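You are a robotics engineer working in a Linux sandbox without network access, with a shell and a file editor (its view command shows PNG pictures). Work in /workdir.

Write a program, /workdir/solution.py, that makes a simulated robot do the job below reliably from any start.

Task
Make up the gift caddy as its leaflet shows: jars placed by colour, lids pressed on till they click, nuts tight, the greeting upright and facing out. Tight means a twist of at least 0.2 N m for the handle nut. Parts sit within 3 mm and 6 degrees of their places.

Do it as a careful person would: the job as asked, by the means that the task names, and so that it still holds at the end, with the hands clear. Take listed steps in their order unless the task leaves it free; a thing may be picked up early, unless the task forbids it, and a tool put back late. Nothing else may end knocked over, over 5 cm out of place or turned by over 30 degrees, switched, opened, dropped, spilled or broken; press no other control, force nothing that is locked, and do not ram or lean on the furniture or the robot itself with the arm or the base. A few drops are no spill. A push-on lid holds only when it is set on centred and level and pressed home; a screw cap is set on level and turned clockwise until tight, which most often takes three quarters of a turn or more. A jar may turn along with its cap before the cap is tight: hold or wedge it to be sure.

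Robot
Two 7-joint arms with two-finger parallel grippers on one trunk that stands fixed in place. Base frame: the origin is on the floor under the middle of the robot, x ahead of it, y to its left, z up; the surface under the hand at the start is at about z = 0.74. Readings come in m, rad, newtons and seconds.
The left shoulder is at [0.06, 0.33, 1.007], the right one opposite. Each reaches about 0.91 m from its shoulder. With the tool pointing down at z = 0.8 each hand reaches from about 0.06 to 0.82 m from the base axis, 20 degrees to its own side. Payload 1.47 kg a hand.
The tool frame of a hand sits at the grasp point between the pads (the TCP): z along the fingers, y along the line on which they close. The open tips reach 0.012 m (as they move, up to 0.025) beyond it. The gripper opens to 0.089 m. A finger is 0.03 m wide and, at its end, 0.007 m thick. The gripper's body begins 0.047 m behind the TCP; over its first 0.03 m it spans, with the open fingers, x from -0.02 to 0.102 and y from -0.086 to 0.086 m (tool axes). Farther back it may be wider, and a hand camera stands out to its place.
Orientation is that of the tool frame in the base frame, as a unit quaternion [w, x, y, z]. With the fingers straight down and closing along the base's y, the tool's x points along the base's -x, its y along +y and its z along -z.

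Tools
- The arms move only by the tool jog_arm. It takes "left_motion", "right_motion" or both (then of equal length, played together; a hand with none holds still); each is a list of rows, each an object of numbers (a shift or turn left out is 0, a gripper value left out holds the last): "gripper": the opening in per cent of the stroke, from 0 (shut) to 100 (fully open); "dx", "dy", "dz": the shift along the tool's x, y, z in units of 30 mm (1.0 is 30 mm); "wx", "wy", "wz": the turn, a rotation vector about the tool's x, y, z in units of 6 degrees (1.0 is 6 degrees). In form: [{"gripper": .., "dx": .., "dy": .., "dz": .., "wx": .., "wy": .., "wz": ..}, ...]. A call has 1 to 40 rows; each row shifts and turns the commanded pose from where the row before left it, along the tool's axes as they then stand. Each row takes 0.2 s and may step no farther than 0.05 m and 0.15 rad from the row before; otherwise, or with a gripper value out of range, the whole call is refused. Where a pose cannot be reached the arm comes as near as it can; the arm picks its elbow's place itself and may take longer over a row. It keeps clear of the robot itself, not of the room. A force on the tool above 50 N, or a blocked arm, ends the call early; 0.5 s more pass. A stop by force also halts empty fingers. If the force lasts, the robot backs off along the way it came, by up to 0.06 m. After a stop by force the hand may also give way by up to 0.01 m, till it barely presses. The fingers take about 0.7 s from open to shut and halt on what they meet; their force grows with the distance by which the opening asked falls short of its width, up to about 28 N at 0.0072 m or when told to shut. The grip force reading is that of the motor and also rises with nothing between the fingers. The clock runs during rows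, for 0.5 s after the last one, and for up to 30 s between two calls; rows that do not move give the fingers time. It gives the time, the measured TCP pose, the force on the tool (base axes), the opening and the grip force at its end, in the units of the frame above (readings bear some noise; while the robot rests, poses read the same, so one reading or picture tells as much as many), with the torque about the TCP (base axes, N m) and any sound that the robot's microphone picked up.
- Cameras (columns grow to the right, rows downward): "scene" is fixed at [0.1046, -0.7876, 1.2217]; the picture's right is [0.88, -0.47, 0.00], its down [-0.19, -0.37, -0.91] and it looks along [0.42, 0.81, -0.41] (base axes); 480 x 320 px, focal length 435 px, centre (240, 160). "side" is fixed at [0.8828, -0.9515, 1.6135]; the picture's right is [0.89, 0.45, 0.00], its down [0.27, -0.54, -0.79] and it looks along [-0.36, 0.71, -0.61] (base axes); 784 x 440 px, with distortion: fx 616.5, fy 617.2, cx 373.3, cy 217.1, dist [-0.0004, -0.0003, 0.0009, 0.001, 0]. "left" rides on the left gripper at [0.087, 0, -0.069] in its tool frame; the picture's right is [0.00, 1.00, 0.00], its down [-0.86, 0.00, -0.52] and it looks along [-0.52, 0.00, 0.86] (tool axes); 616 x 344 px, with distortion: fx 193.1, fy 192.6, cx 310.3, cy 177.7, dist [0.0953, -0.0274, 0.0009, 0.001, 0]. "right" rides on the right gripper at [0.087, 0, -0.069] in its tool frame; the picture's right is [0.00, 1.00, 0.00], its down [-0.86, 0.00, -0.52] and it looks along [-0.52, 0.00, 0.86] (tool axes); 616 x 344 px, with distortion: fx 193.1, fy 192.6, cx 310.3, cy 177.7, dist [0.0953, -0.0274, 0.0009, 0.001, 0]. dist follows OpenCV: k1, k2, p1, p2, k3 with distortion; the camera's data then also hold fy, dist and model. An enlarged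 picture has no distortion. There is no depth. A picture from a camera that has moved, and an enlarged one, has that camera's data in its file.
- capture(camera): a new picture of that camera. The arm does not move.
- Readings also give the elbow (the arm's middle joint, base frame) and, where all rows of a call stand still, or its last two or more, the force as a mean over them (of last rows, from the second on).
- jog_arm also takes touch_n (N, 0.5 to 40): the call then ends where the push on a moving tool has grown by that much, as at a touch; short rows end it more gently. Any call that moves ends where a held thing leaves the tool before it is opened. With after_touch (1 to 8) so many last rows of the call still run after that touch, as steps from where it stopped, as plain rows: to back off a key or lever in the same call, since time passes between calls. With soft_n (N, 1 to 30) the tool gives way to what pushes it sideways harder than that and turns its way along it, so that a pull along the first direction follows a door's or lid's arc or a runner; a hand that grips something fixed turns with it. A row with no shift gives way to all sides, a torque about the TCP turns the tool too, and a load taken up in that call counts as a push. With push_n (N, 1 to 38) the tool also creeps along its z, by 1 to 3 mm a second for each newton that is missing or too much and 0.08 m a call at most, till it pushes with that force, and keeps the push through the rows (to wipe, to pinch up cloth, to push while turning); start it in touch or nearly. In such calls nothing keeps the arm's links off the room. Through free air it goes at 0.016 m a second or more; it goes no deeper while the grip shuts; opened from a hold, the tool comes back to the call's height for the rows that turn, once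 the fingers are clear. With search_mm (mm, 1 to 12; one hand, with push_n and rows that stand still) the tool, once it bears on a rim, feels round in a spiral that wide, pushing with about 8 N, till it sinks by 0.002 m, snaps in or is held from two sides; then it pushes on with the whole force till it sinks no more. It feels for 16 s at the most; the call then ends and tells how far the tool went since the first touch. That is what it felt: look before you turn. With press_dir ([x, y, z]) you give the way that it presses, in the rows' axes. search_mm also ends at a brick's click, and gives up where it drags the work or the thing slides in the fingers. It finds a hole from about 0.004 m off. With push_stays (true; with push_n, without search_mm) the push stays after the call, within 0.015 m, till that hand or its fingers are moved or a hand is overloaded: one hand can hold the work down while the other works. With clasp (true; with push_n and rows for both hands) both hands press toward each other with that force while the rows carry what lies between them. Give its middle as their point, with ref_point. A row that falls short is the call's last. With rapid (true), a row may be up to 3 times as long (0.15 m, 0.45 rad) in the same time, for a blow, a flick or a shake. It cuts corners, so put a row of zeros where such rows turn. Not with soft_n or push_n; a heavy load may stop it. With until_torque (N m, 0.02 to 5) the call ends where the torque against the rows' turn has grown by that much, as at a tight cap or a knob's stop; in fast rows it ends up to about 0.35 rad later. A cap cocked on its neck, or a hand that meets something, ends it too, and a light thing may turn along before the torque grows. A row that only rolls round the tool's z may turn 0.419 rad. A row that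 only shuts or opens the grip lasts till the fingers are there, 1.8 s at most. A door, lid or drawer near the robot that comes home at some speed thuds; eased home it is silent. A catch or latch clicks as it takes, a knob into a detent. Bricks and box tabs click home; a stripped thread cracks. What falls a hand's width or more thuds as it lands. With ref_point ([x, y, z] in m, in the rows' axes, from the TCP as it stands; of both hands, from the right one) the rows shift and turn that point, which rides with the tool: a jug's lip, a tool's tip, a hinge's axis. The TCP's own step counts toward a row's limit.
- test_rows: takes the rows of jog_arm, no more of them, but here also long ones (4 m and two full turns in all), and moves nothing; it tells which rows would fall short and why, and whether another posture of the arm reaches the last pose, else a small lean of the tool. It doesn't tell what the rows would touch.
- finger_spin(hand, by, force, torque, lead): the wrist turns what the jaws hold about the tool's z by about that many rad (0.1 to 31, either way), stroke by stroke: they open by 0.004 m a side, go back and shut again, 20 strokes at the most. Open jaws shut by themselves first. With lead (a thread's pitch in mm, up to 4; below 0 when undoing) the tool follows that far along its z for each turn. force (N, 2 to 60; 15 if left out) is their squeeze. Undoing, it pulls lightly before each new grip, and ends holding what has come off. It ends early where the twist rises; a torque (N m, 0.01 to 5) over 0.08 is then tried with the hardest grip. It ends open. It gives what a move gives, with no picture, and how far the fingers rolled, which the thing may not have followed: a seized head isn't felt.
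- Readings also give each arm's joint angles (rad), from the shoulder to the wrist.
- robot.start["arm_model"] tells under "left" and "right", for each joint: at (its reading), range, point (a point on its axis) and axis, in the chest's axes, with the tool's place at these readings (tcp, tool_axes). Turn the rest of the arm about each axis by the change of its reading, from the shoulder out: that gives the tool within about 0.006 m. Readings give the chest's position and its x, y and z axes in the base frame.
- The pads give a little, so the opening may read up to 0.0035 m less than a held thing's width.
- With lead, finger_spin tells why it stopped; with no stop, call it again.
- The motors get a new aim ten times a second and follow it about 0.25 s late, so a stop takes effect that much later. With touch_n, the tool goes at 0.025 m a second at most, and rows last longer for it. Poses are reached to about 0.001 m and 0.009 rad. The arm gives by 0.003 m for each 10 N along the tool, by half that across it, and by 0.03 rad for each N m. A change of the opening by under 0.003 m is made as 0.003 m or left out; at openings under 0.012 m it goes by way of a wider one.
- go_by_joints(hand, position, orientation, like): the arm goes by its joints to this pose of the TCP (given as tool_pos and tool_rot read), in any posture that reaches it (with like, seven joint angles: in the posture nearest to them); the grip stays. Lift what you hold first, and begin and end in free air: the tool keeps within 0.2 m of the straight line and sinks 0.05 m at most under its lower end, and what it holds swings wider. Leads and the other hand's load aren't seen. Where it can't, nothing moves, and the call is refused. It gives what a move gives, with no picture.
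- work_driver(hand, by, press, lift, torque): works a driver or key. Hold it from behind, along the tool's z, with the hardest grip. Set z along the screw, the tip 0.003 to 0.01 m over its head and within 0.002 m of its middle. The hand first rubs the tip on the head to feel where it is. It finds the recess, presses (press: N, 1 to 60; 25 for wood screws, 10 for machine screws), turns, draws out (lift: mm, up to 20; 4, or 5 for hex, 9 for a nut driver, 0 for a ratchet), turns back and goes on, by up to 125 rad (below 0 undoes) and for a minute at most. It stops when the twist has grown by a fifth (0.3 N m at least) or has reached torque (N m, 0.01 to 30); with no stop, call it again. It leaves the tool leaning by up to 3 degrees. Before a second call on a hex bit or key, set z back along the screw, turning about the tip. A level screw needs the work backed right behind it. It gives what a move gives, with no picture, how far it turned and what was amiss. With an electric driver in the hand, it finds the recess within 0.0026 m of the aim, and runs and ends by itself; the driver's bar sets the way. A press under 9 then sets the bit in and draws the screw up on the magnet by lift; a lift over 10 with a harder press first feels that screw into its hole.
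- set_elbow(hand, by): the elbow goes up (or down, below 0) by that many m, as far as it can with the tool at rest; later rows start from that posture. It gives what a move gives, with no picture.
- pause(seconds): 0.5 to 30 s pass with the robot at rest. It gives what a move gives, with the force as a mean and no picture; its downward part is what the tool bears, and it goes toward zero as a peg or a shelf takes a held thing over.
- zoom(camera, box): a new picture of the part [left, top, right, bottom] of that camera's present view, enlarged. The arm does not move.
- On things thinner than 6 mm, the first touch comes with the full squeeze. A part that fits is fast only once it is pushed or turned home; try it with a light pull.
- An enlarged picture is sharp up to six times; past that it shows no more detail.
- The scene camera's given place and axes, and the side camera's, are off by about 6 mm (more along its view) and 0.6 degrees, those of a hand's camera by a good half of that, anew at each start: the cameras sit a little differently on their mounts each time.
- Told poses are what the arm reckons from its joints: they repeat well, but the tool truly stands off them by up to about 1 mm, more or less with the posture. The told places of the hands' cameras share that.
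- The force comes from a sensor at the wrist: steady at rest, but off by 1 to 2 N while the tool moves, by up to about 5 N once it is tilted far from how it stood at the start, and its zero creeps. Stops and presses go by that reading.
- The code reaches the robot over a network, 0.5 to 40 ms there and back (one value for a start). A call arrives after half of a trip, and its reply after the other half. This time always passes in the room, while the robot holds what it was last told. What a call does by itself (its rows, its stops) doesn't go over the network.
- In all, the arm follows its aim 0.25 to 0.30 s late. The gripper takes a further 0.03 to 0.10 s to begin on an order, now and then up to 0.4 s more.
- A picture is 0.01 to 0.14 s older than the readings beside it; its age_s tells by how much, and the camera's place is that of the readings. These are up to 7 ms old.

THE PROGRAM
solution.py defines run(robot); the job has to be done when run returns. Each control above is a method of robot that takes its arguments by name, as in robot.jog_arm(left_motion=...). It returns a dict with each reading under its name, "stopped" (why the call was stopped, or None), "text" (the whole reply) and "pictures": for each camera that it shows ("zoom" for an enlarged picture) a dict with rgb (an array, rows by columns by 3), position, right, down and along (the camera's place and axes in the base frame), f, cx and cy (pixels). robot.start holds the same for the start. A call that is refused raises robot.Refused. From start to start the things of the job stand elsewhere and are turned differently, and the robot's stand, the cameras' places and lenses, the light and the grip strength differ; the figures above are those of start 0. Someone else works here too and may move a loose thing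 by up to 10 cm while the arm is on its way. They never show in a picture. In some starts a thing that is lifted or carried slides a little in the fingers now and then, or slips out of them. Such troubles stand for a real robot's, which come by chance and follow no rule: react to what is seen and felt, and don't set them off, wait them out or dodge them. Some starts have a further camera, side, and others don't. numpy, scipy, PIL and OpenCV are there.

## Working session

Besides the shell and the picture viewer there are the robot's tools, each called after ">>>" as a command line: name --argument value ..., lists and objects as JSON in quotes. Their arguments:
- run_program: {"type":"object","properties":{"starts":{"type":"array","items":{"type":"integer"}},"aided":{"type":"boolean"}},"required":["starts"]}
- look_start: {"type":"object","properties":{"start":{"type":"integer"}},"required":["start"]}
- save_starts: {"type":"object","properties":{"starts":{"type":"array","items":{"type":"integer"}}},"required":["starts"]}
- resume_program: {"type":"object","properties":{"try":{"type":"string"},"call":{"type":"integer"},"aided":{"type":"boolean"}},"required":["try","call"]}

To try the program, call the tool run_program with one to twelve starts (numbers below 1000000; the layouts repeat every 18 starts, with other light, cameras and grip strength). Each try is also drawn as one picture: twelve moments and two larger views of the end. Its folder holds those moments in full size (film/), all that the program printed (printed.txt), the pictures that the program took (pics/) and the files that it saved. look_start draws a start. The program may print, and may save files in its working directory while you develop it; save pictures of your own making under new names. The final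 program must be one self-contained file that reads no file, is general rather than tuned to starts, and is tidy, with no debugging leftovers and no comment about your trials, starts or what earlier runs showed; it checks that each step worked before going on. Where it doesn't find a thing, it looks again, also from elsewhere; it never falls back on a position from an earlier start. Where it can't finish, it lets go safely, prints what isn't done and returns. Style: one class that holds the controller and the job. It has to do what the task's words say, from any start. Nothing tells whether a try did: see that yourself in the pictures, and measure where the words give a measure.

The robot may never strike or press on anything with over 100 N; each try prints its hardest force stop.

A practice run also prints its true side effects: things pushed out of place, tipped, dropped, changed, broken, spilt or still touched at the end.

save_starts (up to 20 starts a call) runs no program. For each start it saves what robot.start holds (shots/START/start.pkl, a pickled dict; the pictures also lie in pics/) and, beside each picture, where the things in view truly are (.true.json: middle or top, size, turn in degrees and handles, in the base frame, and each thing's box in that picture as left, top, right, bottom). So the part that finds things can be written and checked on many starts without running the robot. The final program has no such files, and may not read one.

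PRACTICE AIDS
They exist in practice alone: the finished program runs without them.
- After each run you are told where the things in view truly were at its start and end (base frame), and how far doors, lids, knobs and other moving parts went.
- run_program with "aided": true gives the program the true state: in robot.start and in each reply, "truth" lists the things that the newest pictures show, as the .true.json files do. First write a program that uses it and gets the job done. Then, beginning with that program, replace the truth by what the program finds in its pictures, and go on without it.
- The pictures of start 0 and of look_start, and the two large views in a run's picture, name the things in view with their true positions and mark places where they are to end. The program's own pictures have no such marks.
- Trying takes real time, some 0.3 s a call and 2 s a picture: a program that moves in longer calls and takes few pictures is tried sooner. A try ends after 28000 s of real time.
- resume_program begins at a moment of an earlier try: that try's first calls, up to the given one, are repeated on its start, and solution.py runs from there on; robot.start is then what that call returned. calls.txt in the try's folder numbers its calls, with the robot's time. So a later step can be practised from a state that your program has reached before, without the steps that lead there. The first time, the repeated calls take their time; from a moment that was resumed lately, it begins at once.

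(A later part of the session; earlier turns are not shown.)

```bash
cd /workdir && cat src/p3_fit.py src/p4_find.py
```

```text
# ---------------------------------------------------------------- fitting shapes to pictures

def make_view(shot, hand, tool, mount, opening, gains):
    """An undistorted picture with its camera's pose and the pixels that the hand itself leaves free."""
    rgb = np.asarray(shot["rgb"])
    tone = cv2.GaussianBlur(np.sqrt(rgb.astype(np.float32) / 255 + 0.02), (0, 0), 0.7)
    grain = max(float(np.median(np.linalg.norm(np.diff(tone, axis=1), axis=2))), 0.002)
    view = Record(rgb=rgb, tone=tone, grain=grain, f=shot["f"], centre=np.array([shot["cx"], shot["cy"]]) - 0.5,
                  hand=hand, tool=tool, camera=tool @ mount, free=np.ones(rgb.shape[:2], np.uint8), gains=gains, tints={})
    body = hand_at(opening).shape
    for solid in [body[0], *body[6:]]:
        corners = carry(inverse(mount), rim(solid, 1.5 * MM))
        cv2.fillConvexPoly(view.free, cv2.convexHull(np.round(project(view, corners)).astype(np.int32)), 0)
    return view


def project(view, points):
    """Pixel places of points that are given in the camera's frame."""
    return points[..., :2] / np.maximum(points[..., 2:], 0.01) * view.f + view.centre


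def sample(image, pixels):
    flat = pixels.reshape(-1, 2).astype(np.float32)
    padded = np.resize(flat, (len(flat) // 1000 + 1, 1000, 2))
    values = cv2.remap(image, padded, None, cv2.INTER_LINEAR, borderMode=cv2.BORDER_REPLICATE)
    return values.reshape(-1, *image.shape[2:])[:len(flat)].reshape(*pixels.shape[:-1], *image.shape[2:])


def shown(view, pixels, margin=4):
    """Which pixels lie in the picture and not on the hand."""
    inside = ((pixels > margin) & (pixels < np.array(view.rgb.shape[1::-1]) - 1 - margin)).all(-1)
    return inside & (sample(view.free, pixels) > 0)


def unhidden(view, points, others):
    """Which points (base frame) lie in the picture with neither the hand nor the other things before them."""
    local = carry(inverse(view.camera), points)
    seen = shown(view, project(view, local)) & (local[:, 2] > 0.02)
    for other, frame in others:
        back = inverse(frame)
        seen[seen] = ~hides(other.shape, carry(back, points[seen]), carry(back, view.camera[:3, 3]))
    return seen


def visible_edges(model, frame, view, others):
    """The model's edge points and their directions, as far as the view shows them."""
    eye = carry(inverse(frame), view.camera[:3, 3])
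    sides = outline(model.drawn, eye, model.step)
    points, tangents = (np.vstack(pair) for pair in zip(model.edges, sides))
    seen = ~hides(model.drawn, points, eye)
    seen &= np.linalg.norm(np.cross(unit(eye - points), tangents), axis=1) > 0.15
    seen[seen] = unhidden(view, carry(frame, points[seen]), others)
    return points[seen], tangents[seen]


def edge_normals(view, to_camera, points, tangents):
    pixels = project(view, carry(to_camera, points))
    along = unit(project(view, carry(to_camera, points + 0.1 * MM * tangents)) - pixels)
    return pixels, along[..., ::-1] * (1, -1)


def nearest_edges(view, pixels, normals, reach):
    """For each pixel, how far along its normal the picture's edge lies, and how clear that is (0 to 1)."""
    steps = np.arange(-np.ceil(2 * reach) - 2, np.ceil(2 * reach) + 2.1, 0.5)
    line = pixels[:, None] + normals[:, None] * steps[:, None]
    along = normals[:, None, ::-1] * (-1, 1)
    profile = sum(sample(view.tone, line + shift * along) for shift in (-1.5, 0, 1.5)) / 3
    slope = np.linalg.norm(profile[:, 2:] - profile[:, :-2], axis=2)
    before, middle, after = slope[:, :-2], slope[:, 1:-1], slope[:, 2:]
    steps = steps[2:-2]
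    clear = np.clip(middle / (middle + 4 * view.grain) * 1.25 - 0.25, 0, 1)
    best = ((middle >= before) & (middle > after)) * np.sqrt(middle) * clear * np.exp(-0.5 * (steps / reach) ** 2)
    at = np.arange(len(pixels)), best.argmax(1)
    fine = 0.25 * (after[at] - before[at]) / np.maximum(2 * middle[at] - before[at] - after[at], 1e-6)
    return steps[at[1]] + np.clip(fine, -0.5, 0.5), clear[at] * (best[at] > 0)


def fit_edges(sightings, placed, spread, reaches):
    """Adjust some figures till the models' edges lie on the pictures' edges.

    sightings: (view, model, other things) for each picture; placed(figures) gives for each of them the poses
    of the camera and of the model. The figures start at zero and are expected within `spread` of it; each
    round looks for edges within its reach (mm).
    Returns the figures and, for each sighting, the share of the model's edges that were found.
    """
    spread = np.asarray(spread, float)
    figures = np.zeros(len(spread))
    for reach in reaches:
        marks = []
        for (view, model, others), (camera, frame) in zip(sightings, placed(figures)):
            view = Record(**{**vars(view), "camera": camera})
            points, tangents = visible_edges(model, frame, view, others)
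            pixels, normals = edge_normals(view, inverse(camera) @ frame, points, tangents)
            per_mm = view.f * MM / max(carry(inverse(camera) @ frame, model.middle)[2], 0.05)
            fine = max(1.0, 0.3 * per_mm)
            offsets, clear = nearest_edges(view, pixels, normals, max(fine, reach * per_mm))
            marks.append(Record(view=view, points=points, normals=normals / fine, clear=clear,
                                goals=pixels + normals * offsets[:, None],
                                reach=np.full(len(points), max(1.0, reach * per_mm / fine))))

        def misses(values):
            return [((project(m.view, carry(inverse(camera) @ frame, m.points)) - m.goals) * m.normals).sum(1)
                    for m, (camera, frame) in zip(marks, placed(values))]

        miss = np.concatenate(misses(figures))
        clear, reach = np.concatenate([m.clear for m in marks]), np.concatenate([m.reach for m in marks])
        slopes = np.stack([(np.concatenate(misses(figures + 1e-5 * row)) - miss) / 1e-5
                           for row in np.eye(len(spread))], 1)
        change = np.zeros(len(spread))
        for scale in np.geomspace(reach, np.maximum(0.4, reach / 4), 6) if len(miss) else ():
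            weight = 0.25 * clear / (1 + ((miss + slopes @ change) / scale) ** 2) ** 2 / scale ** 2
            change = -np.linalg.solve((slopes.T * weight) @ slopes + np.diag(spread ** -2.0),
                                      (slopes.T * weight) @ miss + figures / spread ** 2)
        figures = figures + change
    found = [np.mean((np.abs(miss) < 1.0) & (m.clear > 0.25)) if len(miss) >= 10 else np.nan
             for m, miss in zip(marks, misses(figures))]
    return figures, np.array(found)


def fit_pose(model, frame, views, others, shift, twist, reaches=(4, 3, 2, 1, 0.5), axes=None):
    """The pose near the given one that suits the views best, and the share of its edges that were found.

    It is expected within `shift` (mm) along and `twist` (degrees) about each of the base's or the given axes.
    """
    pivot = pose(carry(frame, model.middle), axes)

    def moved(figures):
        return pivot @ nudge(figures) @ inverse(pivot) @ frame

    figures, found = fit_edges([(view, model, others) for view in views],
                               lambda values: [(view.camera, moved(values)) for view in views],
                               np.r_[np.array(shift) * MM, np.radians(twist)], reaches)
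    return moved(figures), 0.0 if np.isnan(found).all() else float(np.nanmean(found))


def fit_mount(views, caddy, others):
    """How the camera truly sits on the hand, from its views of the caddy. Also the caddy's pose and the share found."""
    def solved(figures):
        return MOUNT @ nudge(figures[:6]), caddy @ nudge(figures[6:])

    def placed(figures):
        mount, frame = solved(figures)
        return [(view.tool @ mount, frame) for view in views]

    spread = np.r_[np.full(3, 4 * MM), np.full(3, 0.012), 8 * MM, 8 * MM, 0.02 * MM, 0.001, 0.001, 0.03]
    figures, found = fit_edges([(view, MODELS["caddy"], others) for view in views], placed, spread,
                               (7, 6, 5, 4, 3, 2, 1, 0.5, 0.3))
    return *solved(figures), float(np.min(np.nan_to_num(found)))


# ---------------------------------------------------------------- finding things by their colours

def white_balance(rgb):
    """Gains for red, green and blue that make the grey parts of the picture neutral."""
    pixels = np.asarray(rgb)[::2, ::2].reshape(-1, 3).astype(np.float32)
    pixels = pixels[(pixels.min(1) > 60) & (pixels.max(1) < 245)]
    gains = np.ones(3, np.float32)
    for tolerance in (0.25, 0.15, 0.1, 0.07):
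        balanced = pixels * gains
        grey = pixels[balanced.min(1) > (1 - tolerance) * balanced.max(1)]
        if len(grey) > 100:
            gains = 1 / np.median(grey / grey.mean(1, keepdims=True), 0)
    return gains


def tint(view, colour, blur=1):
    """A mask of the pixels that have the colour, blurred by so many pixels."""
    if (colour, blur) not in view.tints:
        balanced = cv2.GaussianBlur(view.rgb.astype(np.float32), (0, 0), 0.8) * view.gains / 255
        hue, saturation, value = cv2.split(cv2.cvtColor(balanced, cv2.COLOR_RGB2HSV))
        mask = np.any([((hue - first) % 360 < last - first) & (saturation >= least) & (saturation <= most)
                       for first, last, least, most in COLOURS[colour]], 0) & (value > 0.06)
        view.tints[colour, blur] = cv2.GaussianBlur(mask.astype(np.float32), (0, 0), blur)
    return view.tints[colour, blur]


def blinded(view, others):
    """The view without the pixels that the other things take up."""
    free = view.free.copy()
    for other, frame in others:
        for solid in other.shape:
            corners = carry(inverse(view.camera) @ frame, rim(solid, 2 * MM))
            if corners[:, 2].min() > 0.02:
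                cv2.fillConvexPoly(free, cv2.convexHull(np.round(project(view, corners)).astype(np.int32)), 0)
    return Record(**{**vars(view), "free": free})


def coloured_share(patches, frames, views, blur):
    """For each pose, the share of the patches' points that the views show in the patches' colours."""
    hits, seen = np.zeros((2, len(frames)))
    for view, (colour, rows) in product(views, patches):
        change = (inverse(view.camera) @ frames).astype(np.float32)
        points, normals = (rows[:, i:i + 3] @ change[:, :3, :3].transpose(0, 2, 1) for i in (0, 3))
        points += change[:, None, :3, 3]
        pixels = project(view, points)
        weight = np.clip(-(normals * unit(points)).sum(2) - 0.15, 0, 1) * shown(view, pixels, 1) * (points[..., 2] > 0.02)
        width = np.clip(round(blur * view.f / np.linalg.norm(change[:, :3, 3], axis=1).mean()), 1, 12)
        hits += (weight * sample(tint(view, colour, int(width)), pixels)).sum(1)
        seen += weight.sum(1)
    return hits / (seen + 0.02 * sum(len(rows) for _, rows in patches) + 1e-6)


def agreement(model, frames, views, blur=MM):
    """For each pose, how much more the views show the model's colours on it than beside it (up to 1)."""
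    frames = np.asarray(frames)
    return coloured_share(model.painted, frames, views, blur) - 0.7 * coloured_share(model.beside, frames, views, blur)


def seeds(model, views, middle, reach, step):
    """Places on a grid round the middle, at the middle's height, where the views show the model's colour."""
    offsets = np.mgrid[-reach:reach:step, -reach:reach:step].reshape(2, -1).T
    places = middle + np.c_[offsets, np.zeros(len(offsets))]
    hits, seen = np.zeros(len(places)), np.zeros(len(places))
    for view in views:
        local = carry(inverse(view.camera), places)
        pixels = project(view, local)
        width = int(view.f * min(model.half[0], 0.026) / np.linalg.norm(view.camera[:3, 3] - middle)) * 2 + 1
        weight = shown(view, pixels, 1) & (local[:, 2] > 0.02)
        mask = sum(tint(view, colour) for colour, _ in model.painted) * view.free
        hits += weight * sample(cv2.blur(mask, (width, width)), pixels)
        seen += weight
    return places[hits > 0.25 * seen]


def climb(model, frame, views, step, angle):
    """Slide and turn the pose on its support till its colour agrees best. Returns it with its agreement."""
    for _ in range(5):
        middle = carry(frame, model.middle)
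        tries = [pose(middle + (x, y, 0)) @ spin(2, turned) @ pose(-middle) @ frame
                 for x, y, turned in product((0, -step, step), (0, -step, step), (0, -angle, angle) if angle else (0,))]
        scores = agreement(model, tries, views, step / 3)
        frame, step, angle = tries[scores.argmax()], step * 0.6, angle * 0.6
    return frame, scores.max()


def beyond(board, points):
    """How far each point lies outside the board, along the board's x and y."""
    return np.abs(carry(inverse(board), points)[..., :2]) - MODELS["board"].half[:2]


def support(board, points, overhang=0.0):
    """The height of what lies under each point: the board or the table."""
    return np.where(beyond(board, points).max(-1) < overhang, BOARD_TOP, TABLE_TOP) if board is not None else BOARD_TOP


def attitudes(kind):
    """The ways in which a thing of this kind rests on a level surface."""
    if kind in JARS:
        return [pose()] + [pose((0, 0, 0.026)) @ spin(2, yaw) @ spin(1, 90) for yaw in range(0, 180, 20)]
    yaws = {"board": range(-15, 16, 5), "caddy": range(0, 180, 10), "bar": range(0, 180, 5)}
    return [spin(2, yaw) for yaw in yaws.get(kind, (0,))]


def candidates(kind, views, middle, reach, board, count=1):
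    """Up to `count` poses near the middle where the views show such a thing, each with its agreement."""
    model = MODELS[kind]
    step = float(np.clip(0.2 * model.half[0], 0.004, 0.014))
    places = seeds(model, views, np.r_[middle[:2], BOARD_TOP + model.middle[2]], reach, step)
    frames = np.zeros((0, 4, 4))
    for attitude in attitudes(kind):
        turned = np.tile(attitude, (len(places), 1, 1))
        turned[:, :2, 3] = places[:, :2] - carry(attitude, model.middle)[:2]
        turned[:, 2, 3] += support(board, places, 0.008)
        frames = np.vstack([frames, turned])
    scores = [score for first in range(0, len(frames), 2000)
              for score in agreement(model, frames[first:first + 2000], views, step / 2)]
    frames, found = frames[np.argsort(scores)[::-1]], []
    while len(frames) and len(found) < count:
        frame, score = climb(model, frames[0], views, step, 90 / len(attitudes(kind)) if len(attitudes(kind)) > 1 else 0)
        found.append((frame, score))
        middles = frames[:, :3, :3] @ model.middle + frames[:, :3, 3]
        frames = frames[np.linalg.norm(middles - carry(frame, model.middle), axis=1) > 1.6 * model.half[:2].max()]
    return found


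def tipped(model, frame, board):
    """The pose of a flat thing that has tipped over the board's edge onto the table, or None where it cannot."""
    outside = beyond(board, carry(frame, model.middle))
    axis = int(outside.argmax())
    outward = board[:3, axis] * np.sign(carry(inverse(board), frame[:3, 3])[axis])
    edge = board[:3, 3] + outward * MODELS["board"].half[axis]
    overhang = ((carry(frame, model.hull) - edge) @ outward).max()
    if outside.max() < -0.005 or overhang > 2 * model.half[0] + 0.02:
        return None
    angle = np.arcsin(min((BOARD_TOP - TABLE_TOP) / max(overhang, MM), 0.6))
    hinge = pose(edge, turn(np.cross(UP, outward) * angle)) @ pose(-edge)
    result = hinge @ lifted(frame, BOARD_TOP - frame[2, 3])
    return pose((carry(frame, model.middle) - carry(result, model.middle)) * (1, 1, 0)) @ result


def mouth_first(frame, views):
    """Above 0 if a lying jar's z points to its mouth: the label's large letters stand on that side."""
    heights = np.linspace(1, 9, 9)[:, None, None] * MM * UP
    ring = np.array([(np.cos(a), np.sin(a), 0) for a in np.radians(range(0, 360, 3))])
    balance = 0.0
    for view in views:
        change = inverse(view.camera) @ frame
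        facing = -(unit(carry(change, 0.026 * ring + MODELS[JARS[0]].middle)) * (ring @ change[:3, :3].T)).sum(1)
        for side in (-1, 1):
            pixels = project(view, carry(change, 0.026 * ring[facing > 0.4] + (np.mean(LABEL_Z) * MM * UP + side * heights)))
            tones = sample(view.tone, pixels)
            balance += side * (np.maximum(np.linalg.norm(np.diff(tones, axis=1), axis=2) - 2 * view.grain, 0)
                               * shown(view, pixels)[:, 1:]).sum()
    return balance


def settle(kind, frame, views, others, board):
    """The exact pose of a thing that rests near the given pose, and the share of its edges that show there."""
    model = MODELS[kind]
    outside = beyond(board, carry(frame, model.middle)).max()
    level = (4, 4, 0.3), (0.01, 0.01, 6)
    if kind in JARS:
        frame, found = fit_pose(model, frame, views, others, *level)
        if lean(frame) > 45 and mouth_first(frame, views) < 0:
            frame = frame @ pose(model.middle) @ spin(0, 180) @ pose(-model.middle)
        return frame, found
    frame = pose(frame[:3, 3] * (1, 1, 0), spin(2, heading(frame)))
    fits = [fit_pose(model, lifted(frame, height), views, others, *level)
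            for height, possible in ((BOARD_TOP, outside < 0.006), (TABLE_TOP, outside > 0.006)) if possible]
    leaning = tipped(model, lifted(frame, BOARD_TOP), board)
    if leaning is not None:
        fits.append(fit_pose(model, leaning, views, others, (4, 4, 1.5), (4, 4, 4)))
    return max(fits, key=lambda fit: fit[1])


def find_parts(views, wanted, middle, reach, others, board):
    """The loose parts near the middle, as (kind, pose), up to the wanted number of each kind."""
    found = []
    for group in ((*JARS, "lid"), ("bar", "nut")):
        taken = others + [(MODELS[kind], frame) for kind, frame in found]
        rest = [blinded(view, taken) for view in views]
        offers = []
        for kind in (kind for kind in group if wanted.get(kind)):
            for frame, score in candidates(kind, rest, middle, reach, board, wanted[kind] + 1):
                if score > 0.22:
                    frame, share = settle(kind, frame, views, taken, board)
                    offers.append((score + share, kind, frame))
        for quality, kind, frame in sorted(offers, key=lambda offer: -offer[0]):
            taken = others + [(MODELS[kind], frame) for kind, frame in found]
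            if quality > 0.8 and sum(kind == other for other, _ in found) < wanted[kind] \
                    and gap(MODELS[kind], frame, taken) > -0.005:
                found.append((kind, frame))
    return found


def find_leaflet(views, board):
    """The pose of the leaflet that leans behind the board, or None."""
    frames = [board @ pose((x, y, TABLE_TOP - BOARD_TOP)) @ spin(2, yaw) @ spin(1, 29)
              for x in np.arange(0.17, 0.3, 0.012) for y in np.arange(-0.12, 0.22, 0.012) for yaw in range(-20, 21, 5)]
    model = MODELS["leaflet"]
    frame, score = climb(model, frames[agreement(model, frames, views, 0.006).argmax()], views, 0.008, 2)
    return frame if score > 0.5 else None


def find_plates(views, wanted, racks, others):
    """The plates that stand in the racks, as (kind, pose), up to the wanted number of each kind."""
    offers = []
    for rack, kind in product(racks, PLATES):
        if wanted.get(kind) and rack.model.half[1] < MODELS[kind].half[1] and (kind == "plaque") == (rack is racks[-1]):
            frame, found = fit_pose(MODELS[kind], rack.frame, views, others, (1, 4, 0.01), (0.01, 0.01, 1),
                                    (3, 2, 1, 0.5), rack.frame)
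            offers.append((found, kind, frame))
    found = []
    for share, kind, frame in sorted(offers, key=lambda offer: -offer[0]):
        if share > 0.5 and sum(kind == other for other, _ in found) < wanted[kind] \
                and gap(MODELS[kind], frame, [(MODELS[other], place) for other, place in found]) > 0:
            found.append((kind, frame))
    return found
```

```bash
cd /workdir && cat src/p5_control.py src/p6_look.py src/p7_plan.py
```

```text
# ---------------------------------------------------------------- the controller and the job

class CaddyJob:
    """Drives the two arms through the leaflet's steps. A step that goes wrong raises RuntimeError."""

    def __init__(self, robot):
        self.robot = robot
        self.state = robot.start
        chest = pose(self.state["chest position"])
        self.chains = {hand: arm_chain(self.state["arm_model"][hand], chest) for hand in HANDS}
        self.aim = {hand: self.tool(hand) for hand in HANDS}
        self.aim_exact = dict.fromkeys(HANDS, False)
        self.mount = dict.fromkeys(HANDS, MOUNT)
        self.gains = {}
        self.held = dict.fromkeys(HANDS)
        self.board = Record(name="board", model=MODELS["board"], frame=None)
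        self.caddy = Record(name="caddy", model=MODELS["caddy"], frame=None)
        self.leaflet = Record(name="leaflet", model=MODELS["leaflet"], frame=None)
        self.racks = []
        self.things = []
        self.stances = {}

    # ------------------------------------------------------------ readings and the room

    def tool(self, hand):
        w, x, y, z = self.state[hand + "_tool_rot"]
        return pose(self.state[hand + "_tool_pos"], Rotation.from_quat([x, y, z, w]).as_matrix())

    def opening(self, hand):
        return self.state[hand + "_opening"]

    def joints(self, hand):
        return np.array(self.state[hand + "_joint angles"])

    def supports(self):
        return [] if self.board.frame is None else [(self.board.model, self.board.frame), (TABLE, self.board.frame)]

    def obstacles(self, *without):
        """What stands on the board and the table, as far as it is known."""
        return [(thing.model, thing.frame) for thing in (self.caddy, self.leaflet, *self.racks, *self.things)
                if thing.frame is not None and thing not in without and thing not in self.held.values()]

    def place_caddy(self, frame):
        self.caddy.frame = frame
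        for thing in self.things:
            if thing.home is not None:
                thing.frame = frame @ thing.home

    # ------------------------------------------------------------ moving

    def jog(self, hand, poses, **options):
        """Lead the tool through the poses, one row each. Returns why it stopped, or None."""
        for first in range(0, len(poses), 40):
            rows = []
            for goal in poses[first:first + 40]:
                step = inverse(self.aim[hand]) @ goal
                values = np.r_[step[:3, 3] / 0.03, turn_vector(step) / np.radians(6)].round(7)
                rows.append(dict(zip(("dx", "dy", "dz", "wx", "wy", "wz"), map(float, values))))
                self.aim[hand] = goal
            self.state = self.robot.jog_arm(**{hand + "_motion": rows}, **options)
            if self.state["stopped"] or "push_n" in options:
                self.lose_aim(hand)
            if self.state["stopped"]:
                return self.state["stopped"]
        return None

    def lose_aim(self, hand):
        self.aim[hand], self.aim_exact[hand] = self.tool(hand), False

    def through(self, hand, waypoints, step=0.025):
        """The poses of the rows that lead straight from one waypoint to the next."""
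        return [frame for a, b in zip([self.aim[hand], *waypoints], waypoints) for frame in straight(a, b, step)]

    def move(self, hand, *waypoints, step=0.025, settle=3):
        """Go through free air from waypoint to waypoint, and let the arm come to rest."""
        stopped = self.jog(hand, self.through(hand, waypoints, step) + [waypoints[-1]] * settle)
        if stopped:
            raise RuntimeError(stopped)
        if np.linalg.norm(self.tool(hand)[:3, 3] - waypoints[-1][:3, 3]) > 0.005:
            self.lose_aim(hand)
            raise RuntimeError(f"the {hand} hand fell short")

    def arrive(self, hand, *waypoints):
        """Like move, but with a last step that is too large for the motors to leave out."""
        *way, goal = waypoints
        self.move(hand, *way, lifted(goal, 0.004) @ spin(2, 1.6), goal)

    def set_posture(self, hand, goal, angles):
        """Go by the joints, which also tells the exact pose that the arm is commanded to."""
        x, y, z, w = Rotation.from_matrix(goal[:3, :3]).as_quat()
        try:
            self.state = self.robot.go_by_joints(hand=hand, position=goal[:3, 3].tolist(),
                                                 orientation=[float(v) for v in (w, x, y, z)], like=angles.tolist())
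        except self.robot.Refused:
            return
        self.aim[hand], self.aim_exact[hand] = goal, True
        if self.state["stopped"]:
            self.lose_aim(hand)
            raise RuntimeError(self.state["stopped"])

    def bodies(self, hand):
        """The hand and what it holds, each with its pose in the tool's frame."""
        thing = self.held[hand]
        return [(hand_at(self.opening(hand)), pose())] + ([(thing.model, thing.in_hand)] if thing else [])

    def ladder(self, hand, frame, bodies, back=0.0, level=SAFE_Z):
        """Poses that lead from this one back along the tool and then up, till the bodies are above the level.

        They draw toward the shoulder where the arm needs it. None if it cannot follow.
        """
        chain = self.chains[hand]
        start = frame @ pose((0, 0, -back))
        height = level - min(carry(start @ place, body.hull)[:, 2].min() for body, place in bodies)
        inward = unit((chain.points[0] - frame[:3, 3]) * (1, 1, 0))
        rungs, pull = [frame, start] if back else [frame], 0.0
        for rise in np.linspace(0, height, int(np.ceil(max(height, 0) / 0.02)) + 1)[1:]:
            while stretch(chain, pose(UP * rise + inward * pull) @ start) > FULL_STRETCH - 0.003:
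                pull += 0.003
                if pull > rise + 0.01:
                    return None
            rungs.append(pose(UP * rise + inward * pull) @ start)
        return rungs

    def route(self, hand, goal):
        """Poses that lead to the goal clear of everything: up, across by the joints, and down."""
        chain, other, bodies = self.chains[hand], OTHER[hand], self.bodies(hand)
        obstacles = self.obstacles() + [(hand_at(self.opening(other)), self.tool(other))]
        for level in SAFE_Z + np.array([-0.002, 0.03, 0.06, 0.1]):
            up, down = (self.ladder(hand, end, bodies, level=level) for end in (self.aim[hand], goal))
            end = down and joints_for(chain, down[-1])
            if up is None or end is None:
                continue
            begin = joints_for(chain, up[-1])
            if begin is None or abs(begin[6] - self.joints(hand)[6]) > 2:
                begin = self.joints(hand)
            fine = [forward(chain, begin + (end - begin) * share)[0] for share in np.linspace(0, 1, 25)]
            count = int(np.ceil(24 * max(stride(a, b, 0.04) for a, b in zip(fine, fine[1:])) + 0.01))
            errors = inverse(fine[0]) @ up[-1], inverse(fine[-1]) @ down[-1]
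            across = [forward(chain, begin + (end - begin) * share)[0] @ blend(*errors, share)
                      for share in np.arange(1, count) / count]
            if all(gap(body, frame @ place, obstacles, 0.012) >= 0.012 for frame in across for body, place in bodies):
                return up[1:] + across + down[::-1]
        raise RuntimeError(f"no free way for the {hand} hand")

    def travel(self, hand, goal):
        """Bring the hand to a pose in free air, with the other hand out of the way."""
        if goal is not PARKED[hand]:
            self.park(OTHER[hand])
        angles = joints_for(self.chains[hand], goal)
        if angles is None:
            raise RuntimeError(f"out of the {hand} hand's reach")
        self.move(hand, *self.route(hand, goal), step=0.045)
        if not self.aim_exact[hand] or abs(self.joints(hand)[2]) > 0.3:
            self.set_posture(hand, goal, angles)

    def park(self, hand):
        if stride(self.tool(hand), PARKED[hand], 0.02) > 1:
            self.travel(hand, PARKED[hand])

    def set_grip(self, hand, width):
        percent = float(np.clip(100 * width / STROKE, 0, 100))
        self.state = self.robot.jog_arm(**{hand + "_motion": [{"gripper": percent}, {}]})
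        if self.state["stopped"]:
            self.lose_aim(hand)

    # ------------------------------------------------------------ looking

    def picture(self, hand, points=None, border=0.012):
        """A picture from the hand's camera, enlarged round the points (base frame) if some are given."""
        lens = self.robot.start["pictures"][hand]
        size = np.array(lens["rgb"].shape[1::-1], float)
        middle, half = size / 2, size / 2
        if points is not None:
            local = carry(inverse(self.tool(hand) @ self.mount[hand]), points)
            flat = np.clip(local[:, :2] / np.maximum(local[:, 2:], 0.02), -1.5, 1.5)
            square = (flat ** 2).sum(1, keepdims=True)
            bent = flat * (1 + lens["dist"][0] * square + lens["dist"][1] * square ** 2)
            pixels = bent * lens["f"] + (lens["cx"], lens["cy"])
            low, high = np.clip([pixels.min(0), pixels.max(0)], 0, size)
            wanted = (high - low) / 2 + border * lens["f"] / max(np.median(local[:, 2]), 0.05)
            half = size / 2 * np.clip((wanted / half).max(), 1 / 5, 1)
            middle = np.clip((low + high) / 2, half, size - half)
        region = [int(round(v)) for v in (*(middle - half), *(middle + half))]
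        shot = self.robot.zoom(camera=hand, box=region)["pictures"]["zoom"]
        if hand not in self.gains:
            self.gains[hand] = white_balance(shot["rgb"])
        axes = Rotation.from_matrix(np.array([shot["right"], shot["down"], shot["along"]]).T).as_matrix()
        tool = pose(self.tool(hand)[:3, 3], axes @ MOUNT[:3, :3].T)
        return make_view(shot, hand, tool, self.mount[hand], self.opening(hand), self.gains[hand])

    def picture_of(self, hand, thing, border=0.012):
        return self.picture(hand, carry(thing.frame, thing.model.hull), border)

    def viewpoints(self, hand, target, distance, pitch):
        """Poses from which the hand's camera faces the target, by their wrist's roll.

        The camera looks straight down at a pitch of 30 degrees, and the tool does at 0.
        """
        inward = unit((self.chains[hand].points[0] - target) * (1, 1, 0))
        found = []
        for yaw in range(0, 360, 20):
            facing = spin(2, yaw) @ spin(1, pitch) @ DOWN
            sight = (facing @ MOUNT)[:3, :3] @ unit(np.array([0, -0.1, 1]))
            for slant in (0.0, 0.2, 0.4):
                frame = pose(target - distance * unit(sight - slant * inward) - facing[:3, :3] @ MOUNT[:3, 3], facing)
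                frame = lifted(frame, max(SAFE_Z + 0.035 - frame[2, 3], 0))
                angles = joints_for(self.chains[hand], frame)
                if angles is not None and abs(angles[6]) < 2.3 and stretch(self.chains[hand], frame) < 0.63 \
                        and gap(hand_at(STROKE), frame, self.obstacles()) >= 0.03:
                    found.append((angles[6], frame))
                    break
        return [frame for _, frame in sorted(found, key=lambda entry: entry[0])]

    def nearer_hand(self, point):
        return min(HANDS, key=lambda hand: np.linalg.norm(self.chains[hand].points[0] - point))

    def look_round(self, hand, target, radius, distance, shares, pitch=0):
        """Pictures of what lies within the radius of the target, from viewpoints at these shares of the wrist's roll."""
        frames = self.viewpoints(hand, target, distance, pitch)
        chosen = [frames[round(share * (len(frames) - 1))] for share in shares] if frames else []
        views = []
        for frame in chosen[::-1] if self.joints(hand)[6] > 0 else chosen:
            self.travel(hand, frame)
            views.append(self.picture(hand, target + rim(cylinder(radius / MM, (0, 30)), 0)))
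        return views

    def overview(self, hand, y, x=0.47):
        """A wide picture from high above the table."""
        facing = spin(2, 180) @ spin(1, 31) @ DOWN
        self.travel(hand, pose(np.array([x, y, 1.17]) - facing[:3, :3] @ MOUNT[:3, 3], facing))
        return self.picture(hand)

    def find_caddy(self, views, middle, reach):
        """Find the caddy anew near the middle. Returns whether it was found."""
        contents = [thing for thing in self.things if thing.home is not None]
        offers = candidates("caddy", views, middle, reach, self.board.frame)
        if not offers or offers[0][1] < 0.3:
            return False
        frame = offers[0][0]
        if self.caddy.frame is not None and frame[:3, 0] @ self.caddy.frame[:3, 0] < 0:
            frame = frame @ spin(2, 180)
        for reaches in ((8, 6, 4), (4, 3, 2, 1)):
            inside = [(thing.model, frame @ thing.home) for thing in contents]
            frame, found = fit_pose(self.caddy.model, frame, views, inside, (10, 10, 0.01), (0.01, 0.01, 4), reaches)
        if found > 0.4:
            self.place_caddy(frame)
        return found > 0.4

    def calibrate(self, hand, views):
        """Learn how the hand's camera truly sits, from views of the caddy. Returns all the views, corrected."""
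        middle = carry(self.caddy.frame, (0, 0, 0.03))
        views = views + self.look_round(hand, middle, 0.12, 0.29, (0.0, 0.5, 1.0), pitch=0)
        views = views + self.look_round(hand, middle, 0.12, 0.29, (0.25, 0.75), pitch=30)
        for _ in range(2):
            self.mount[hand], frame, found = fit_mount(views, self.caddy.frame, self.obstacles(self.caddy))
            for view in views:
                view.camera = view.tool @ self.mount[hand]
            front, back = (coloured_share(MODELS["holder"].painted, np.array([frame @ spin(2, yaw)]), views, MM)[0]
                           for yaw in (0, 180))
            self.place_caddy(frame if front >= back else frame @ spin(2, 180))
            if front >= back:
                break
        print("CAL", hand, found, front, back)
        if found < 0.5 or len(views) < 4:
            raise RuntimeError("the caddy did not show clearly")
        return views

    def survey(self):
        """Find the board, the caddy and the leaflet, and calibrate both cameras."""
        for attempt in range(4):
            try:
                wide = {hand: [self.overview(hand, y + 0.04 * attempt, 0.47 + 0.02 * attempt)]
                        for hand, y in (("right", -0.1), ("left", 0.3))}
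                views = wide["right"] + wide["left"]
                offers = candidates("board", views, np.array([0.55, 0.05]), 0.3, None)
                if not offers or offers[0][1] < 0.6:
                    raise RuntimeError("the board was not found")
                self.board.frame = offers[0][0]
                self.leaflet.frame = find_leaflet(views, self.board.frame)
                if not self.find_caddy(views, self.board.frame[:3, 3], 0.35):
                    raise RuntimeError("the caddy was not found")
                views = [view for hand in HANDS for view in self.calibrate(hand, wide[hand])]
                break
            except RuntimeError as trouble:
                print("Looking again:", trouble)
        else:
            raise RuntimeError("the board and the caddy were not found")
        self.board.frame, _ = fit_pose(self.board.model, self.board.frame, views, self.obstacles(),
                                       (10, 10, 0.01), (0.01, 0.01, 2), (10, 8, 6, 4, 2, 1))
        self.leaflet.frame = find_leaflet(views, self.board.frame)
        self.racks = [Record(name=f"rack {i}", model=model, frame=self.board.frame @ frame)
                      for i, (_, frame, model) in enumerate(RACKS)]
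        kinds = [kind for step in STEPS for kind, _, _ in step]
        self.things = [Record(name=f"{kind} {i}", kind=kind, model=MODELS[kind], frame=None, home=None, views=[])
                       for i, kind in enumerate(kinds)]
        self.take_stock([view for hand in HANDS for view in wide[hand]])

    def take_stock(self, views=()):
        """Find all loose parts afresh, with further looks from elsewhere while some are missing."""
        loose = [thing for thing in self.things if thing.home is None and thing not in self.held.values()]
        views = list(views)
        for pitch, shares in ((30, (0.5,)), (10, (0.2, 0.8)), (0, (0.0, 0.5, 1.0))):
            for hand, y in (("right", -0.27), ("right", -0.03), ("left", 0.2), ("left", 0.42)):
                if self.held[hand] is None:
                    views += self.look_round(hand, carry(self.board.frame, (0.02, y, 0)), 0.2, 0.36, shares, pitch)
            for thing in loose:
                thing.frame, thing.views = None, []
            wanted = Counter(thing.kind for thing in loose)
            found = find_plates(views, wanted, self.racks, self.obstacles())
            others = self.obstacles() + [(MODELS[kind], frame) for kind, frame in found]
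            found += find_parts(views, wanted, carry(self.board.frame, (0, 0.08, 0)), 0.52, others, self.board.frame)
            for kind, frame in found:
                next(thing for thing in loose if thing.kind == kind and thing.frame is None).frame = frame
            if len(found) == len(loose):
                return

    def relocate(self, thing, views):
        """Measure a resting thing where it is believed to be. Returns whether it is there."""
        others = self.obstacles(thing)
        if thing.kind in PLATES:
            frame, found = fit_pose(thing.model, thing.frame, views, others, (1, 4, 0.3), (0.01, 1, 1),
                                    (3, 2, 1, 0.5, 0.3), thing.frame)
        else:
            offers = candidates(thing.kind, [blinded(view, others) for view in views],
                                carry(thing.frame, thing.model.middle), 0.013, self.board.frame)
            if not offers or offers[0][1] < 0.2:
                return False
            frame, found = settle(thing.kind, offers[0][0], views, others, self.board.frame)
        print("SEE", thing.name, round(found, 2), (carry(frame, thing.model.middle) * 1000).round(1), round(lean(frame)))
        if found > 0.4:
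            thing.frame = min((frame @ turned for turned in symmetries(thing.kind)),
                              key=lambda twin: stride(twin, thing.frame, 1.0))
        return found > 0.4

    def sight(self, hand, thing, place, close):
        """Measure the held thing and what it goes into, both in the same pictures."""
        anchor = place.anchor
        views = [self.picture_of(hand, anchor, 0.03)]
        if close:
            both = np.vstack([carry(frame, thing.model.hull) for frame in (self.tool(hand) @ thing.in_hand, self.goal(place))])
            views.append(self.picture(hand, both[carry(inverse(self.tool(hand)), both)[:, 0] > -0.03]))
        tool = views[0].tool
        held, seen = fit_pose(thing.model, tool @ thing.in_hand, views, [], (1.5, 0.4, 0.7), (0.2, 1, 0.2),
                              (4, 3, 2, 1, 0.5, 0.3), tool)
        others = self.obstacles(anchor) + [(thing.model, held)]
        frame, found = fit_pose(anchor.model, anchor.frame, views, others, (3, 3, 0.5), (0.05, 0.05, 1), (4, 3, 2, 1, 0.5, 0.3))
        print("SIGHT", close, round(seen, 2), show(inverse(tool) @ held, thing.in_hand), round(found, 2), show(frame, anchor.frame))
        if close and seen > 0.4:
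            thing.in_hand = inverse(tool) @ held
        if anchor is not self.caddy:
            anchor.frame = frame if found > 0.4 else anchor.frame
        elif found > 0.5:
            self.place_caddy(frame)
        elif not self.find_caddy([self.picture(hand)], anchor.frame[:3, 3], 0.14):
            raise RuntimeError("the caddy is not where it was")

    # ------------------------------------------------------------ planning

    @staticmethod
    def goal(place):
        return place.anchor.frame @ place.home

    def stance(self, hand, thing, grasp, frame, slack):
        """The best way for the hand to have this grasp on the thing while it rests at this pose, or None."""
        key = hand, thing.name, grasp.name, frame.tobytes(), slack
        if key in self.stances:
            return self.stances[key]
        chain, obstacles = self.chains[hand], self.obstacles(thing)
        fingers = hand_at(max(grasp.width + slack, 0.0125))
        offers = []
        for turned in symmetries(thing.kind):
            tool = frame @ turned @ grasp.frame
            outward = unit((tool[:3, 3] - 0.247 * tool[:3, 2] - chain.points[0])[:2])
            roll = np.arccos(np.clip(outward @ unit(tool[:2, 0]), -1, 1))
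            if tool[2, 2] < -0.5 and stretch(chain, tool) < FULL_STRETCH:
                cost = (roll / 2) ** 4 + 3 * abs(tool[2, 1]) + max(stretch(chain, tool) - 0.62, 0) * 40
                offers.append((cost, turned, tool))
        best = None
        for cost, turned, tool in sorted(offers, key=lambda offer: offer[0]):
            if best and cost >= best.cost:
                break
            room = gap(fingers, tool, obstacles, 0.009)
            cost += (0.009 - room) * 300
            if room < 0.002 or (best and cost >= best.cost) or gap(fingers, tool, self.supports(), 0.002) < 0.0015:
                continue
            if self.can_leave(hand, tool, fingers, (thing.model, inverse(grasp.frame)), obstacles):
                best = Record(hand=hand, grasp=grasp, turned=turned, cost=cost)
        self.stances[key] = best
        return best

    def can_leave(self, hand, tool, fingers, load, obstacles):
        """Whether the arm reaches this pose and can rise from it, both empty and with its load."""
        empty, loaded = self.ladder(hand, tool, [(fingers, pose())], BACK), self.ladder(hand, tool, [(fingers, pose()), load])
        if empty is None or loaded is None:
            return False
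        for frame in (tool, empty[-1], loaded[-1]):
            angles = joints_for(self.chains[hand], frame)
            if angles is None or abs(angles[6]) > 2.55:
                return False
        drawn_in = [frame for frame in loaded if np.linalg.norm((frame - tool)[:2, 3]) > MM]
        return all(gap(fingers, frame, obstacles, 0.002) >= 0.002 for frame in empty[1:] + loaded[1:]) \
            and all(gap(load[0], frame @ load[1], obstacles, 0.004) >= 0.004 for frame in drawn_in)

    def rests(self, thing):
        """Places where the thing can be put down and taken anew, best first."""
        others = self.obstacles(thing)
        if thing.kind in PLATES:
            return [Record(anchor=rack, home=pose(), entry=0.008) for rack in self.racks
                    if rack.model.half[1] < thing.model.half[1] and gap(thing.model, rack.frame, others) > 0]
        radius = thing.model.half[:2].max()
        spots = np.array([(x, y, 0) for x in np.arange(-0.12, 0.13, 0.03) for y in np.arange(-0.33, 0.58, 0.03)])
        points = carry(self.board.frame, spots)
        room = np.min([distance_to(model.shape, carry(inverse(frame), points + 0.01 * UP)) for model, frame in others], 0)
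        level = np.abs(beyond(self.board.frame, points).max(1)) > thing.model.half[0] + 0.015
        reach = np.linalg.norm(points[:, None] - [chain.points[0] for chain in self.chains.values()], axis=2)
        merit = np.minimum(room, radius + 0.07) - 0.1 * np.abs(reach.min(1) - 0.55) - 0.03 * reach.max(1)
        places, chosen = [], []
        for i in np.argsort(-merit):
            if level[i] and room[i] > thing.model.half[0] + 0.02 and len(chosen) < 8 \
                    and all(np.linalg.norm(points[i] - point) > 0.08 for point in chosen):
                chosen.append(points[i])
                spot = pose(spots[i] + UP * (support(self.board.frame, points[i]) - BOARD_TOP))
                homes = [spot]
                if thing.kind in JARS:
                    homes += [spot @ at(0, 0, 26, yaw) @ spin(1, 90) @ at(0, 0, -30) for yaw in range(0, 360, 90)]
                places += [Record(anchor=self.board, home=home, entry=0.0) for home in homes
                           if gap(thing.model, self.board.frame @ home, others) > 0.015
                           and beyond(self.board.frame, carry(self.board.frame @ home, thing.model.corners)).max(1).prod() > 0]
        return sorted(places, key=lambda place: lean(place.home) > 45)

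    def best_put(self, hand, thing, grasp, place, rests, depth):
        """Where and how to put the held thing, so that it reaches its place after so many rests. None if it cannot."""
        if depth == 0:
            fit = abs(grasp.tilt) <= {"nut": 0, "lid": 10}.get(thing.kind, 90)
            stance = fit and self.stance(hand, thing, grasp, self.goal(place), NARROW)
            return Record(**vars(stance), place=place) if stance else None
        for rest in rests:
            stance = self.stance(hand, thing, grasp, self.goal(rest), WIDE)
            if stance and stance.cost < 4 and self.best_pick(thing, self.goal(rest), place, rests, depth - 1):
                return Record(**vars(stance), place=rest)
        return None

    def best_pick(self, thing, frame, place, rests, depth):
        """How to take the thing from this pose, so that it reaches its place after so many rests. None if it cannot."""
        best, least = None, np.inf
        for grasp, hand in product(grasps(thing.kind), HANDS):
            if grasp.cost < least:
                pick = self.stance(hand, thing, grasp, frame, WIDE)
                put = pick and grasp.cost + pick.cost < least and self.best_put(hand, thing, grasp, place, rests, depth)
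                if put and grasp.cost + pick.cost + put.cost < least:
                    best, least = Record(**vars(pick), put=put, total=grasp.cost + pick.cost + put.cost), grasp.cost + pick.cost + put.cost
        return best

    def choose(self, places):
        """The next thing to take, the place that it is meant for, and how to take it."""
        self.stances = {}
        pairs = [(thing, place) for place in places for thing in self.things
                 if thing.kind == place.kind and thing.home is None and thing.frame is not None]
        pairs.sort(key=lambda pair: (lean(pair[0].frame) > 10, np.linalg.norm((pair[0].frame - self.caddy.frame)[:3, 3])))
        for depth in range(3):
            for thing, place in pairs:
                pick = self.best_pick(thing, thing.frame, place, self.rests(thing) if depth else [], depth)
                if pick:
                    return thing, place, pick
        raise RuntimeError("no part is in reach" if pairs else "a part is missing")
```

```bash
cd /workdir && cat dev/off.py dev/plan.py dev/t.py dev/t_survey.py dev/mont.py dev/parts.py
```

```text
import glob,pickle,sys,json,time
sys.path.insert(0,'/workdir/dev')
import truth as _t
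open('/tmp/all.py','w').write(''.join(open(_f).read() for _f in sorted(glob.glob('/workdir/src/p*.py'))))
exec(compile(open('/tmp/all.py').read(),'/tmp/all.py','exec'))
def rundir(s): return [d for d in sorted(glob.glob(f'/workdir/runs/*_start{s}')) if d.split('/')[-1][:3] in('009','010','011')][-1]
def views(s,tags=None,hand=None,mounts=None):
    out=[]; D=pickle.load(open(rundir(s)+'/views.pkl','rb')); G={d['hand']:white_balance(d['rgb']) for d in D if d['tag']=='wide'}
    for d in D:
        if (tags and d['tag'] not in tags) or (hand and d['hand']!=hand): continue
        v=make_view(d,d['hand'],d['tool'],mounts[d['hand']] if mounts else MOUNT,d['opening'],G[d['hand']]); v.tag=d['tag']; v.hand=d['hand']; out.append(v)
    return out
truth=_t.load
def draw(v,items,k=1,img=None):
    im=cv2.resize((v.rgb if img is None else img)[...,::-1].copy(),None,fx=k,fy=k,interpolation=cv2.INTER_CUBIC)
    for it in items:
        m,fr=it[:2]; col=it[2] if len(it)>2 else (255,255,0)
        p,_=visible_edges(m,fr,v,[])
        for q in (project(v,carry(inverse(v.camera)@fr,p))+.5)*k-.5: im[int(round(q[1])),int(round(q[0]))]=col
    return im
def sheet(ims,cols,name='a'):
    h=max(i.shape[0] for i in ims); w=max(i.shape[1] for i in ims); out=[]
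    for i in ims:
        c=np.zeros((h,w,3),np.uint8); c[:i.shape[0],:i.shape[1]]=i if i.ndim==3 else i[...,None]; out.append(c)
    while len(out)%cols: out.append(out[0]*0)
    cv2.imwrite(f'/workdir/dev/{name}.png',np.vstack([np.hstack(out[i:i+cols]) for i in range(0,len(out),cols)]))
def label(im,t): cv2.putText(im,str(t),(4,14),0,.5,(255,255,0),1); return im

def true_caddy(s):
    t=[t for t in truth(s) if 'caddy' in t['name']][0]
    return pose(np.array(t['centre'])-[0,0,.073])@spin(2,t['yaw']+90)@pose((.0045,0,0))
def err(a,b):
    d=inverse(b)@a; return np.r_[(a[:3,3]-b[:3,3])*1e3,np.degrees(turn_vector(d))].round(1)
np.set_printoptions(suppress=True,linewidth=200)
from off import *
M=pickle.load(open('mounts.pkl','rb')); W=pickle.load(open('world.pkl','rb')); L=pickle.load(open('leaf.pkl','rb'))
def job(s):
    j=CaddyJob(Record(start=pickle.load(open(f'/workdir/shots/{s}/start.pkl','rb'))))
    j.board.frame=b=M[s]['board']; j.caddy.frame=M[s]['leftcaddy']; j.leaflet.frame=L[s]
    j.racks=[Record(name=f'rack {i}',model=m,frame=b@f) for i,(_,f,m) in enumerate(RACKS)]
    j.things=[Record(name=f'{k} {i}',kind=k,model=MODELS[k],frame=f,home=None,views=[]) for i,(k,f) in enumerate(W[s]+[(k,b@f) for k,f,_ in RACKS])]
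    return j
if __name__=='__main__':
  for s in map(int,sys.argv[1:]):
    j=job(s); t0=time.time(); out=f'{s}:'
    for step in STEPS:
        places=[Record(name=i,kind=k,anchor=j.caddy,home=h,entry=e*MM) for i,(k,h,e) in enumerate(step)]; out+=' | '+step[0][0][:3]
        while places:
            try: thing,place,p=j.choose(places)
            except RuntimeError as e: out+=f' FAIL{[p.name for p in places]}'; break
            g=p.grasp; out+=f" {p.hand[0]}{g.tilt or ''}"+(f'({p.total:.0f})' if p.total>4 else '')
            thing.frame=j.goal(p.put.place)@p.put.turned@inverse(p.turned)
            if p.put.place is place: thing.home=inverse(j.caddy.frame)@thing.frame; places.remove(place)
            else: out+='>rest'+('L' if lean(thing.frame)>45 else '')
            if time.time()-t0>200: out+='SLOW'; break
    print(out,round(time.time()-t0),'s',flush=True)
from plan import *
j=job(0); c=j.caddy.frame
lids=[(MODELS['lid'],c@h) for k,h,e in STEPS[3]]; jars=[(MODELS[k],c@h) for k,h,e in STEPS[2]]; bar=[(MODELS['bar'],c@STEPS[4][0][1])]
for g in grasps('plaque')[:24:3]:
    t=c@STEPS[6][0][1]@g.frame; f=hand_at(.0125)
    print(g.tilt,(g.frame[:3,3]*1e3).round(),[round(gap(f,t,o)*1e3,1) for o in ([(MODELS['caddy'],c)],lids,jars,bar)])
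for s in (2,17):
    j=job(s); c=j.caddy.frame; print(c[:3,3],heading(c))
    for k,h,e in STEPS[5]:
        t=c@h@grasps('nut')[0].frame; print(s,t[:3,3].round(3),[round(stretch(j.chains[x],t),3) for x in HANDS])
    for t in j.things:
        if t.kind=='nut': print(t.frame[:3,3].round(3),lean(t.frame),(inverse(j.board.frame)@t.frame)[:3,3].round(3))
import pickle
def run(robot):
    j=CaddyJob(robot); out=[]
    tr=robot.start['truth']; tr=tr if isinstance(tr,list) else tr['things']
    def shot(h,pts=None,tag=''):
        v=j.picture(h,pts); out.append(dict(tag=tag,hand=h,rgb=v.rgb,f=v.f,cx=v.centre[0]+.5,cy=v.centre[1]+.5,tool=v.tool,opening=j.opening(h)))
    for h in HANDS: j.set_posture(h,PARKED[h],joints_for(j.chains[h],PARKED[h]))
    O=np.array([t for t in tr if t['name']=='long divider'][0]['centre'])+[-.127,.26,0]; O[2]=.752
    C=np.array([t for t in tr if t['name']=='gift caddy'][0]['centre']); C[2]=.79
    j.fixtures=[(model([box((-200,200),(-380,380),(0,150))],step=30),pose(O))]
    for h,y in (('right',-.1),('left',.32)):
        F=spin(2,180)@spin(1,31)@DOWN
        j.travel(h,pose(np.array([.47,y,1.17])-F[:3,:3]@MOUNT[:3,3],F)); shot(h,tag='wide')
        for yy in ((-.27,-.05) if h=='right' else (.15,.38)):
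            X=O+[0,yy,0]
            for frame,q in sorted(j.viewpoints(h,X,.36,yaws=(90,180,270,150,210)),key=lambda c:abs(c[1][6]))[:1]:
                j.travel(h,frame); shot(h,X+np.array([[-.22,-.2,0],[.25,.2,0],[-.22,.2,0],[.25,-.2,0]]),'tile')
        c=sorted(j.viewpoints(h,C,.29),key=lambda c:c[1][6])
        for i in np.linspace(0,len(c)-1,4).round().astype(int):
            j.travel(h,c[i][0]); shot(h,carry(pose(C-[0,0,.038]),MODELS['caddy'].corners[::2]*[1.3,1.1,1]),'calib')
            assert abs(j.state[h+'_elbow'][1])<.44, j.state[h+'_elbow']
    pickle.dump(out,open('views.pkl','wb'))
import sys,cv2,numpy as np,glob
# mont.py run cols i j k ...  -> dev/a.png
run=glob.glob(f'/workdir/runs/{sys.argv[1]}*')[0]; cols=int(sys.argv[2])
fs=sorted(f for f in glob.glob(run+'/pics/*.png') if not f.split('/')[-1].startswith('000'))
sel=sys.argv[3:]; out='a'
if sel and sel[-1].isalpha(): out=sel.pop()
if sel: fs=[f for n in sel for f in fs if int(f.split('/')[-1].split('_')[0])==int(n)]
ims=[]
for f in fs:
    im=cv2.imread(f); c=np.zeros((346,616,3),np.uint8); s=min(616/im.shape[1],346/im.shape[0])
    if s<1: im=cv2.resize(im,None,fx=s,fy=s,interpolation=cv2.INTER_AREA)
    c[:im.shape[0],:im.shape[1]]=im[:346,:616]; cv2.putText(c,f.split('/')[-1][:-4],(4,14),0,.5,(255,255,0),1); ims.append(c)
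while len(ims)%cols: ims.append(ims[0]*0)
cv2.imwrite(f'/workdir/dev/{out}.png',np.vstack([np.hstack(ims[i:i+cols]) for i in range(0,len(ims),cols)]))
from off import *
M=pickle.load(open('mounts.pkl','rb'))
NAME={'yellow jar':'plain roll jar','green jar':'seaweed roll jar','orange jar':'chilli roll jar','lid':'jar lid','bar':'carrying bar','nut':'handle nut'}
W={'green jar':2,'yellow jar':2,'orange jar':2,'lid':6,'bar':1,'nut':2}
ims=[]; world={}
for s in map(int,sys.argv[1:]) if sys.argv[1:] else range(18):
    t0=time.time(); T=truth(s); b=M[s]['board']; vs=views(s,['wide','tile'],None,M[s])
    others=[(MODELS['caddy'],M[s]['leftcaddy'])]
    F=find_parts(vs,W,b[:3,3]+[0,.08,0],.5,others,b); out=f'{s}: {len(F)}'; world[s]=F
    for kind,f2 in F:
            m=MODELS[kind]; c=carry(f2,m.middle)
            t=min([t for t in T if t['name']==NAME[kind]],key=lambda t:np.linalg.norm(c-t['centre'])); e=(c-t['centre'])*1e3
            if kind=='lid' and np.linalg.norm(e)>40:
                if lean(f2)>3: out+=f' (lean {lean(f2):.0f})'
                continue
            if np.abs(e).max()>2 or abs(lean(f2)-t['tilt'])>4: out+=f" {kind[:3]}{e.round(1)}{lean(f2):.0f}/{t['tilt']}"
            if t['tilt']==90: out+=f' mouth{f2[:2,2].round(1)} {mouth_first(f2,vs):.0f}'
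    print(out,round(time.time()-t0),'s')
    ims.append(label(draw(views(s,['wide'],'left',M[s])[0],[(MODELS[k],f) for k,f in F]),s)[:270])
sheet(ims,3)
if not sys.argv[1:]: pickle.dump(world,open('world.pkl','wb'))
```

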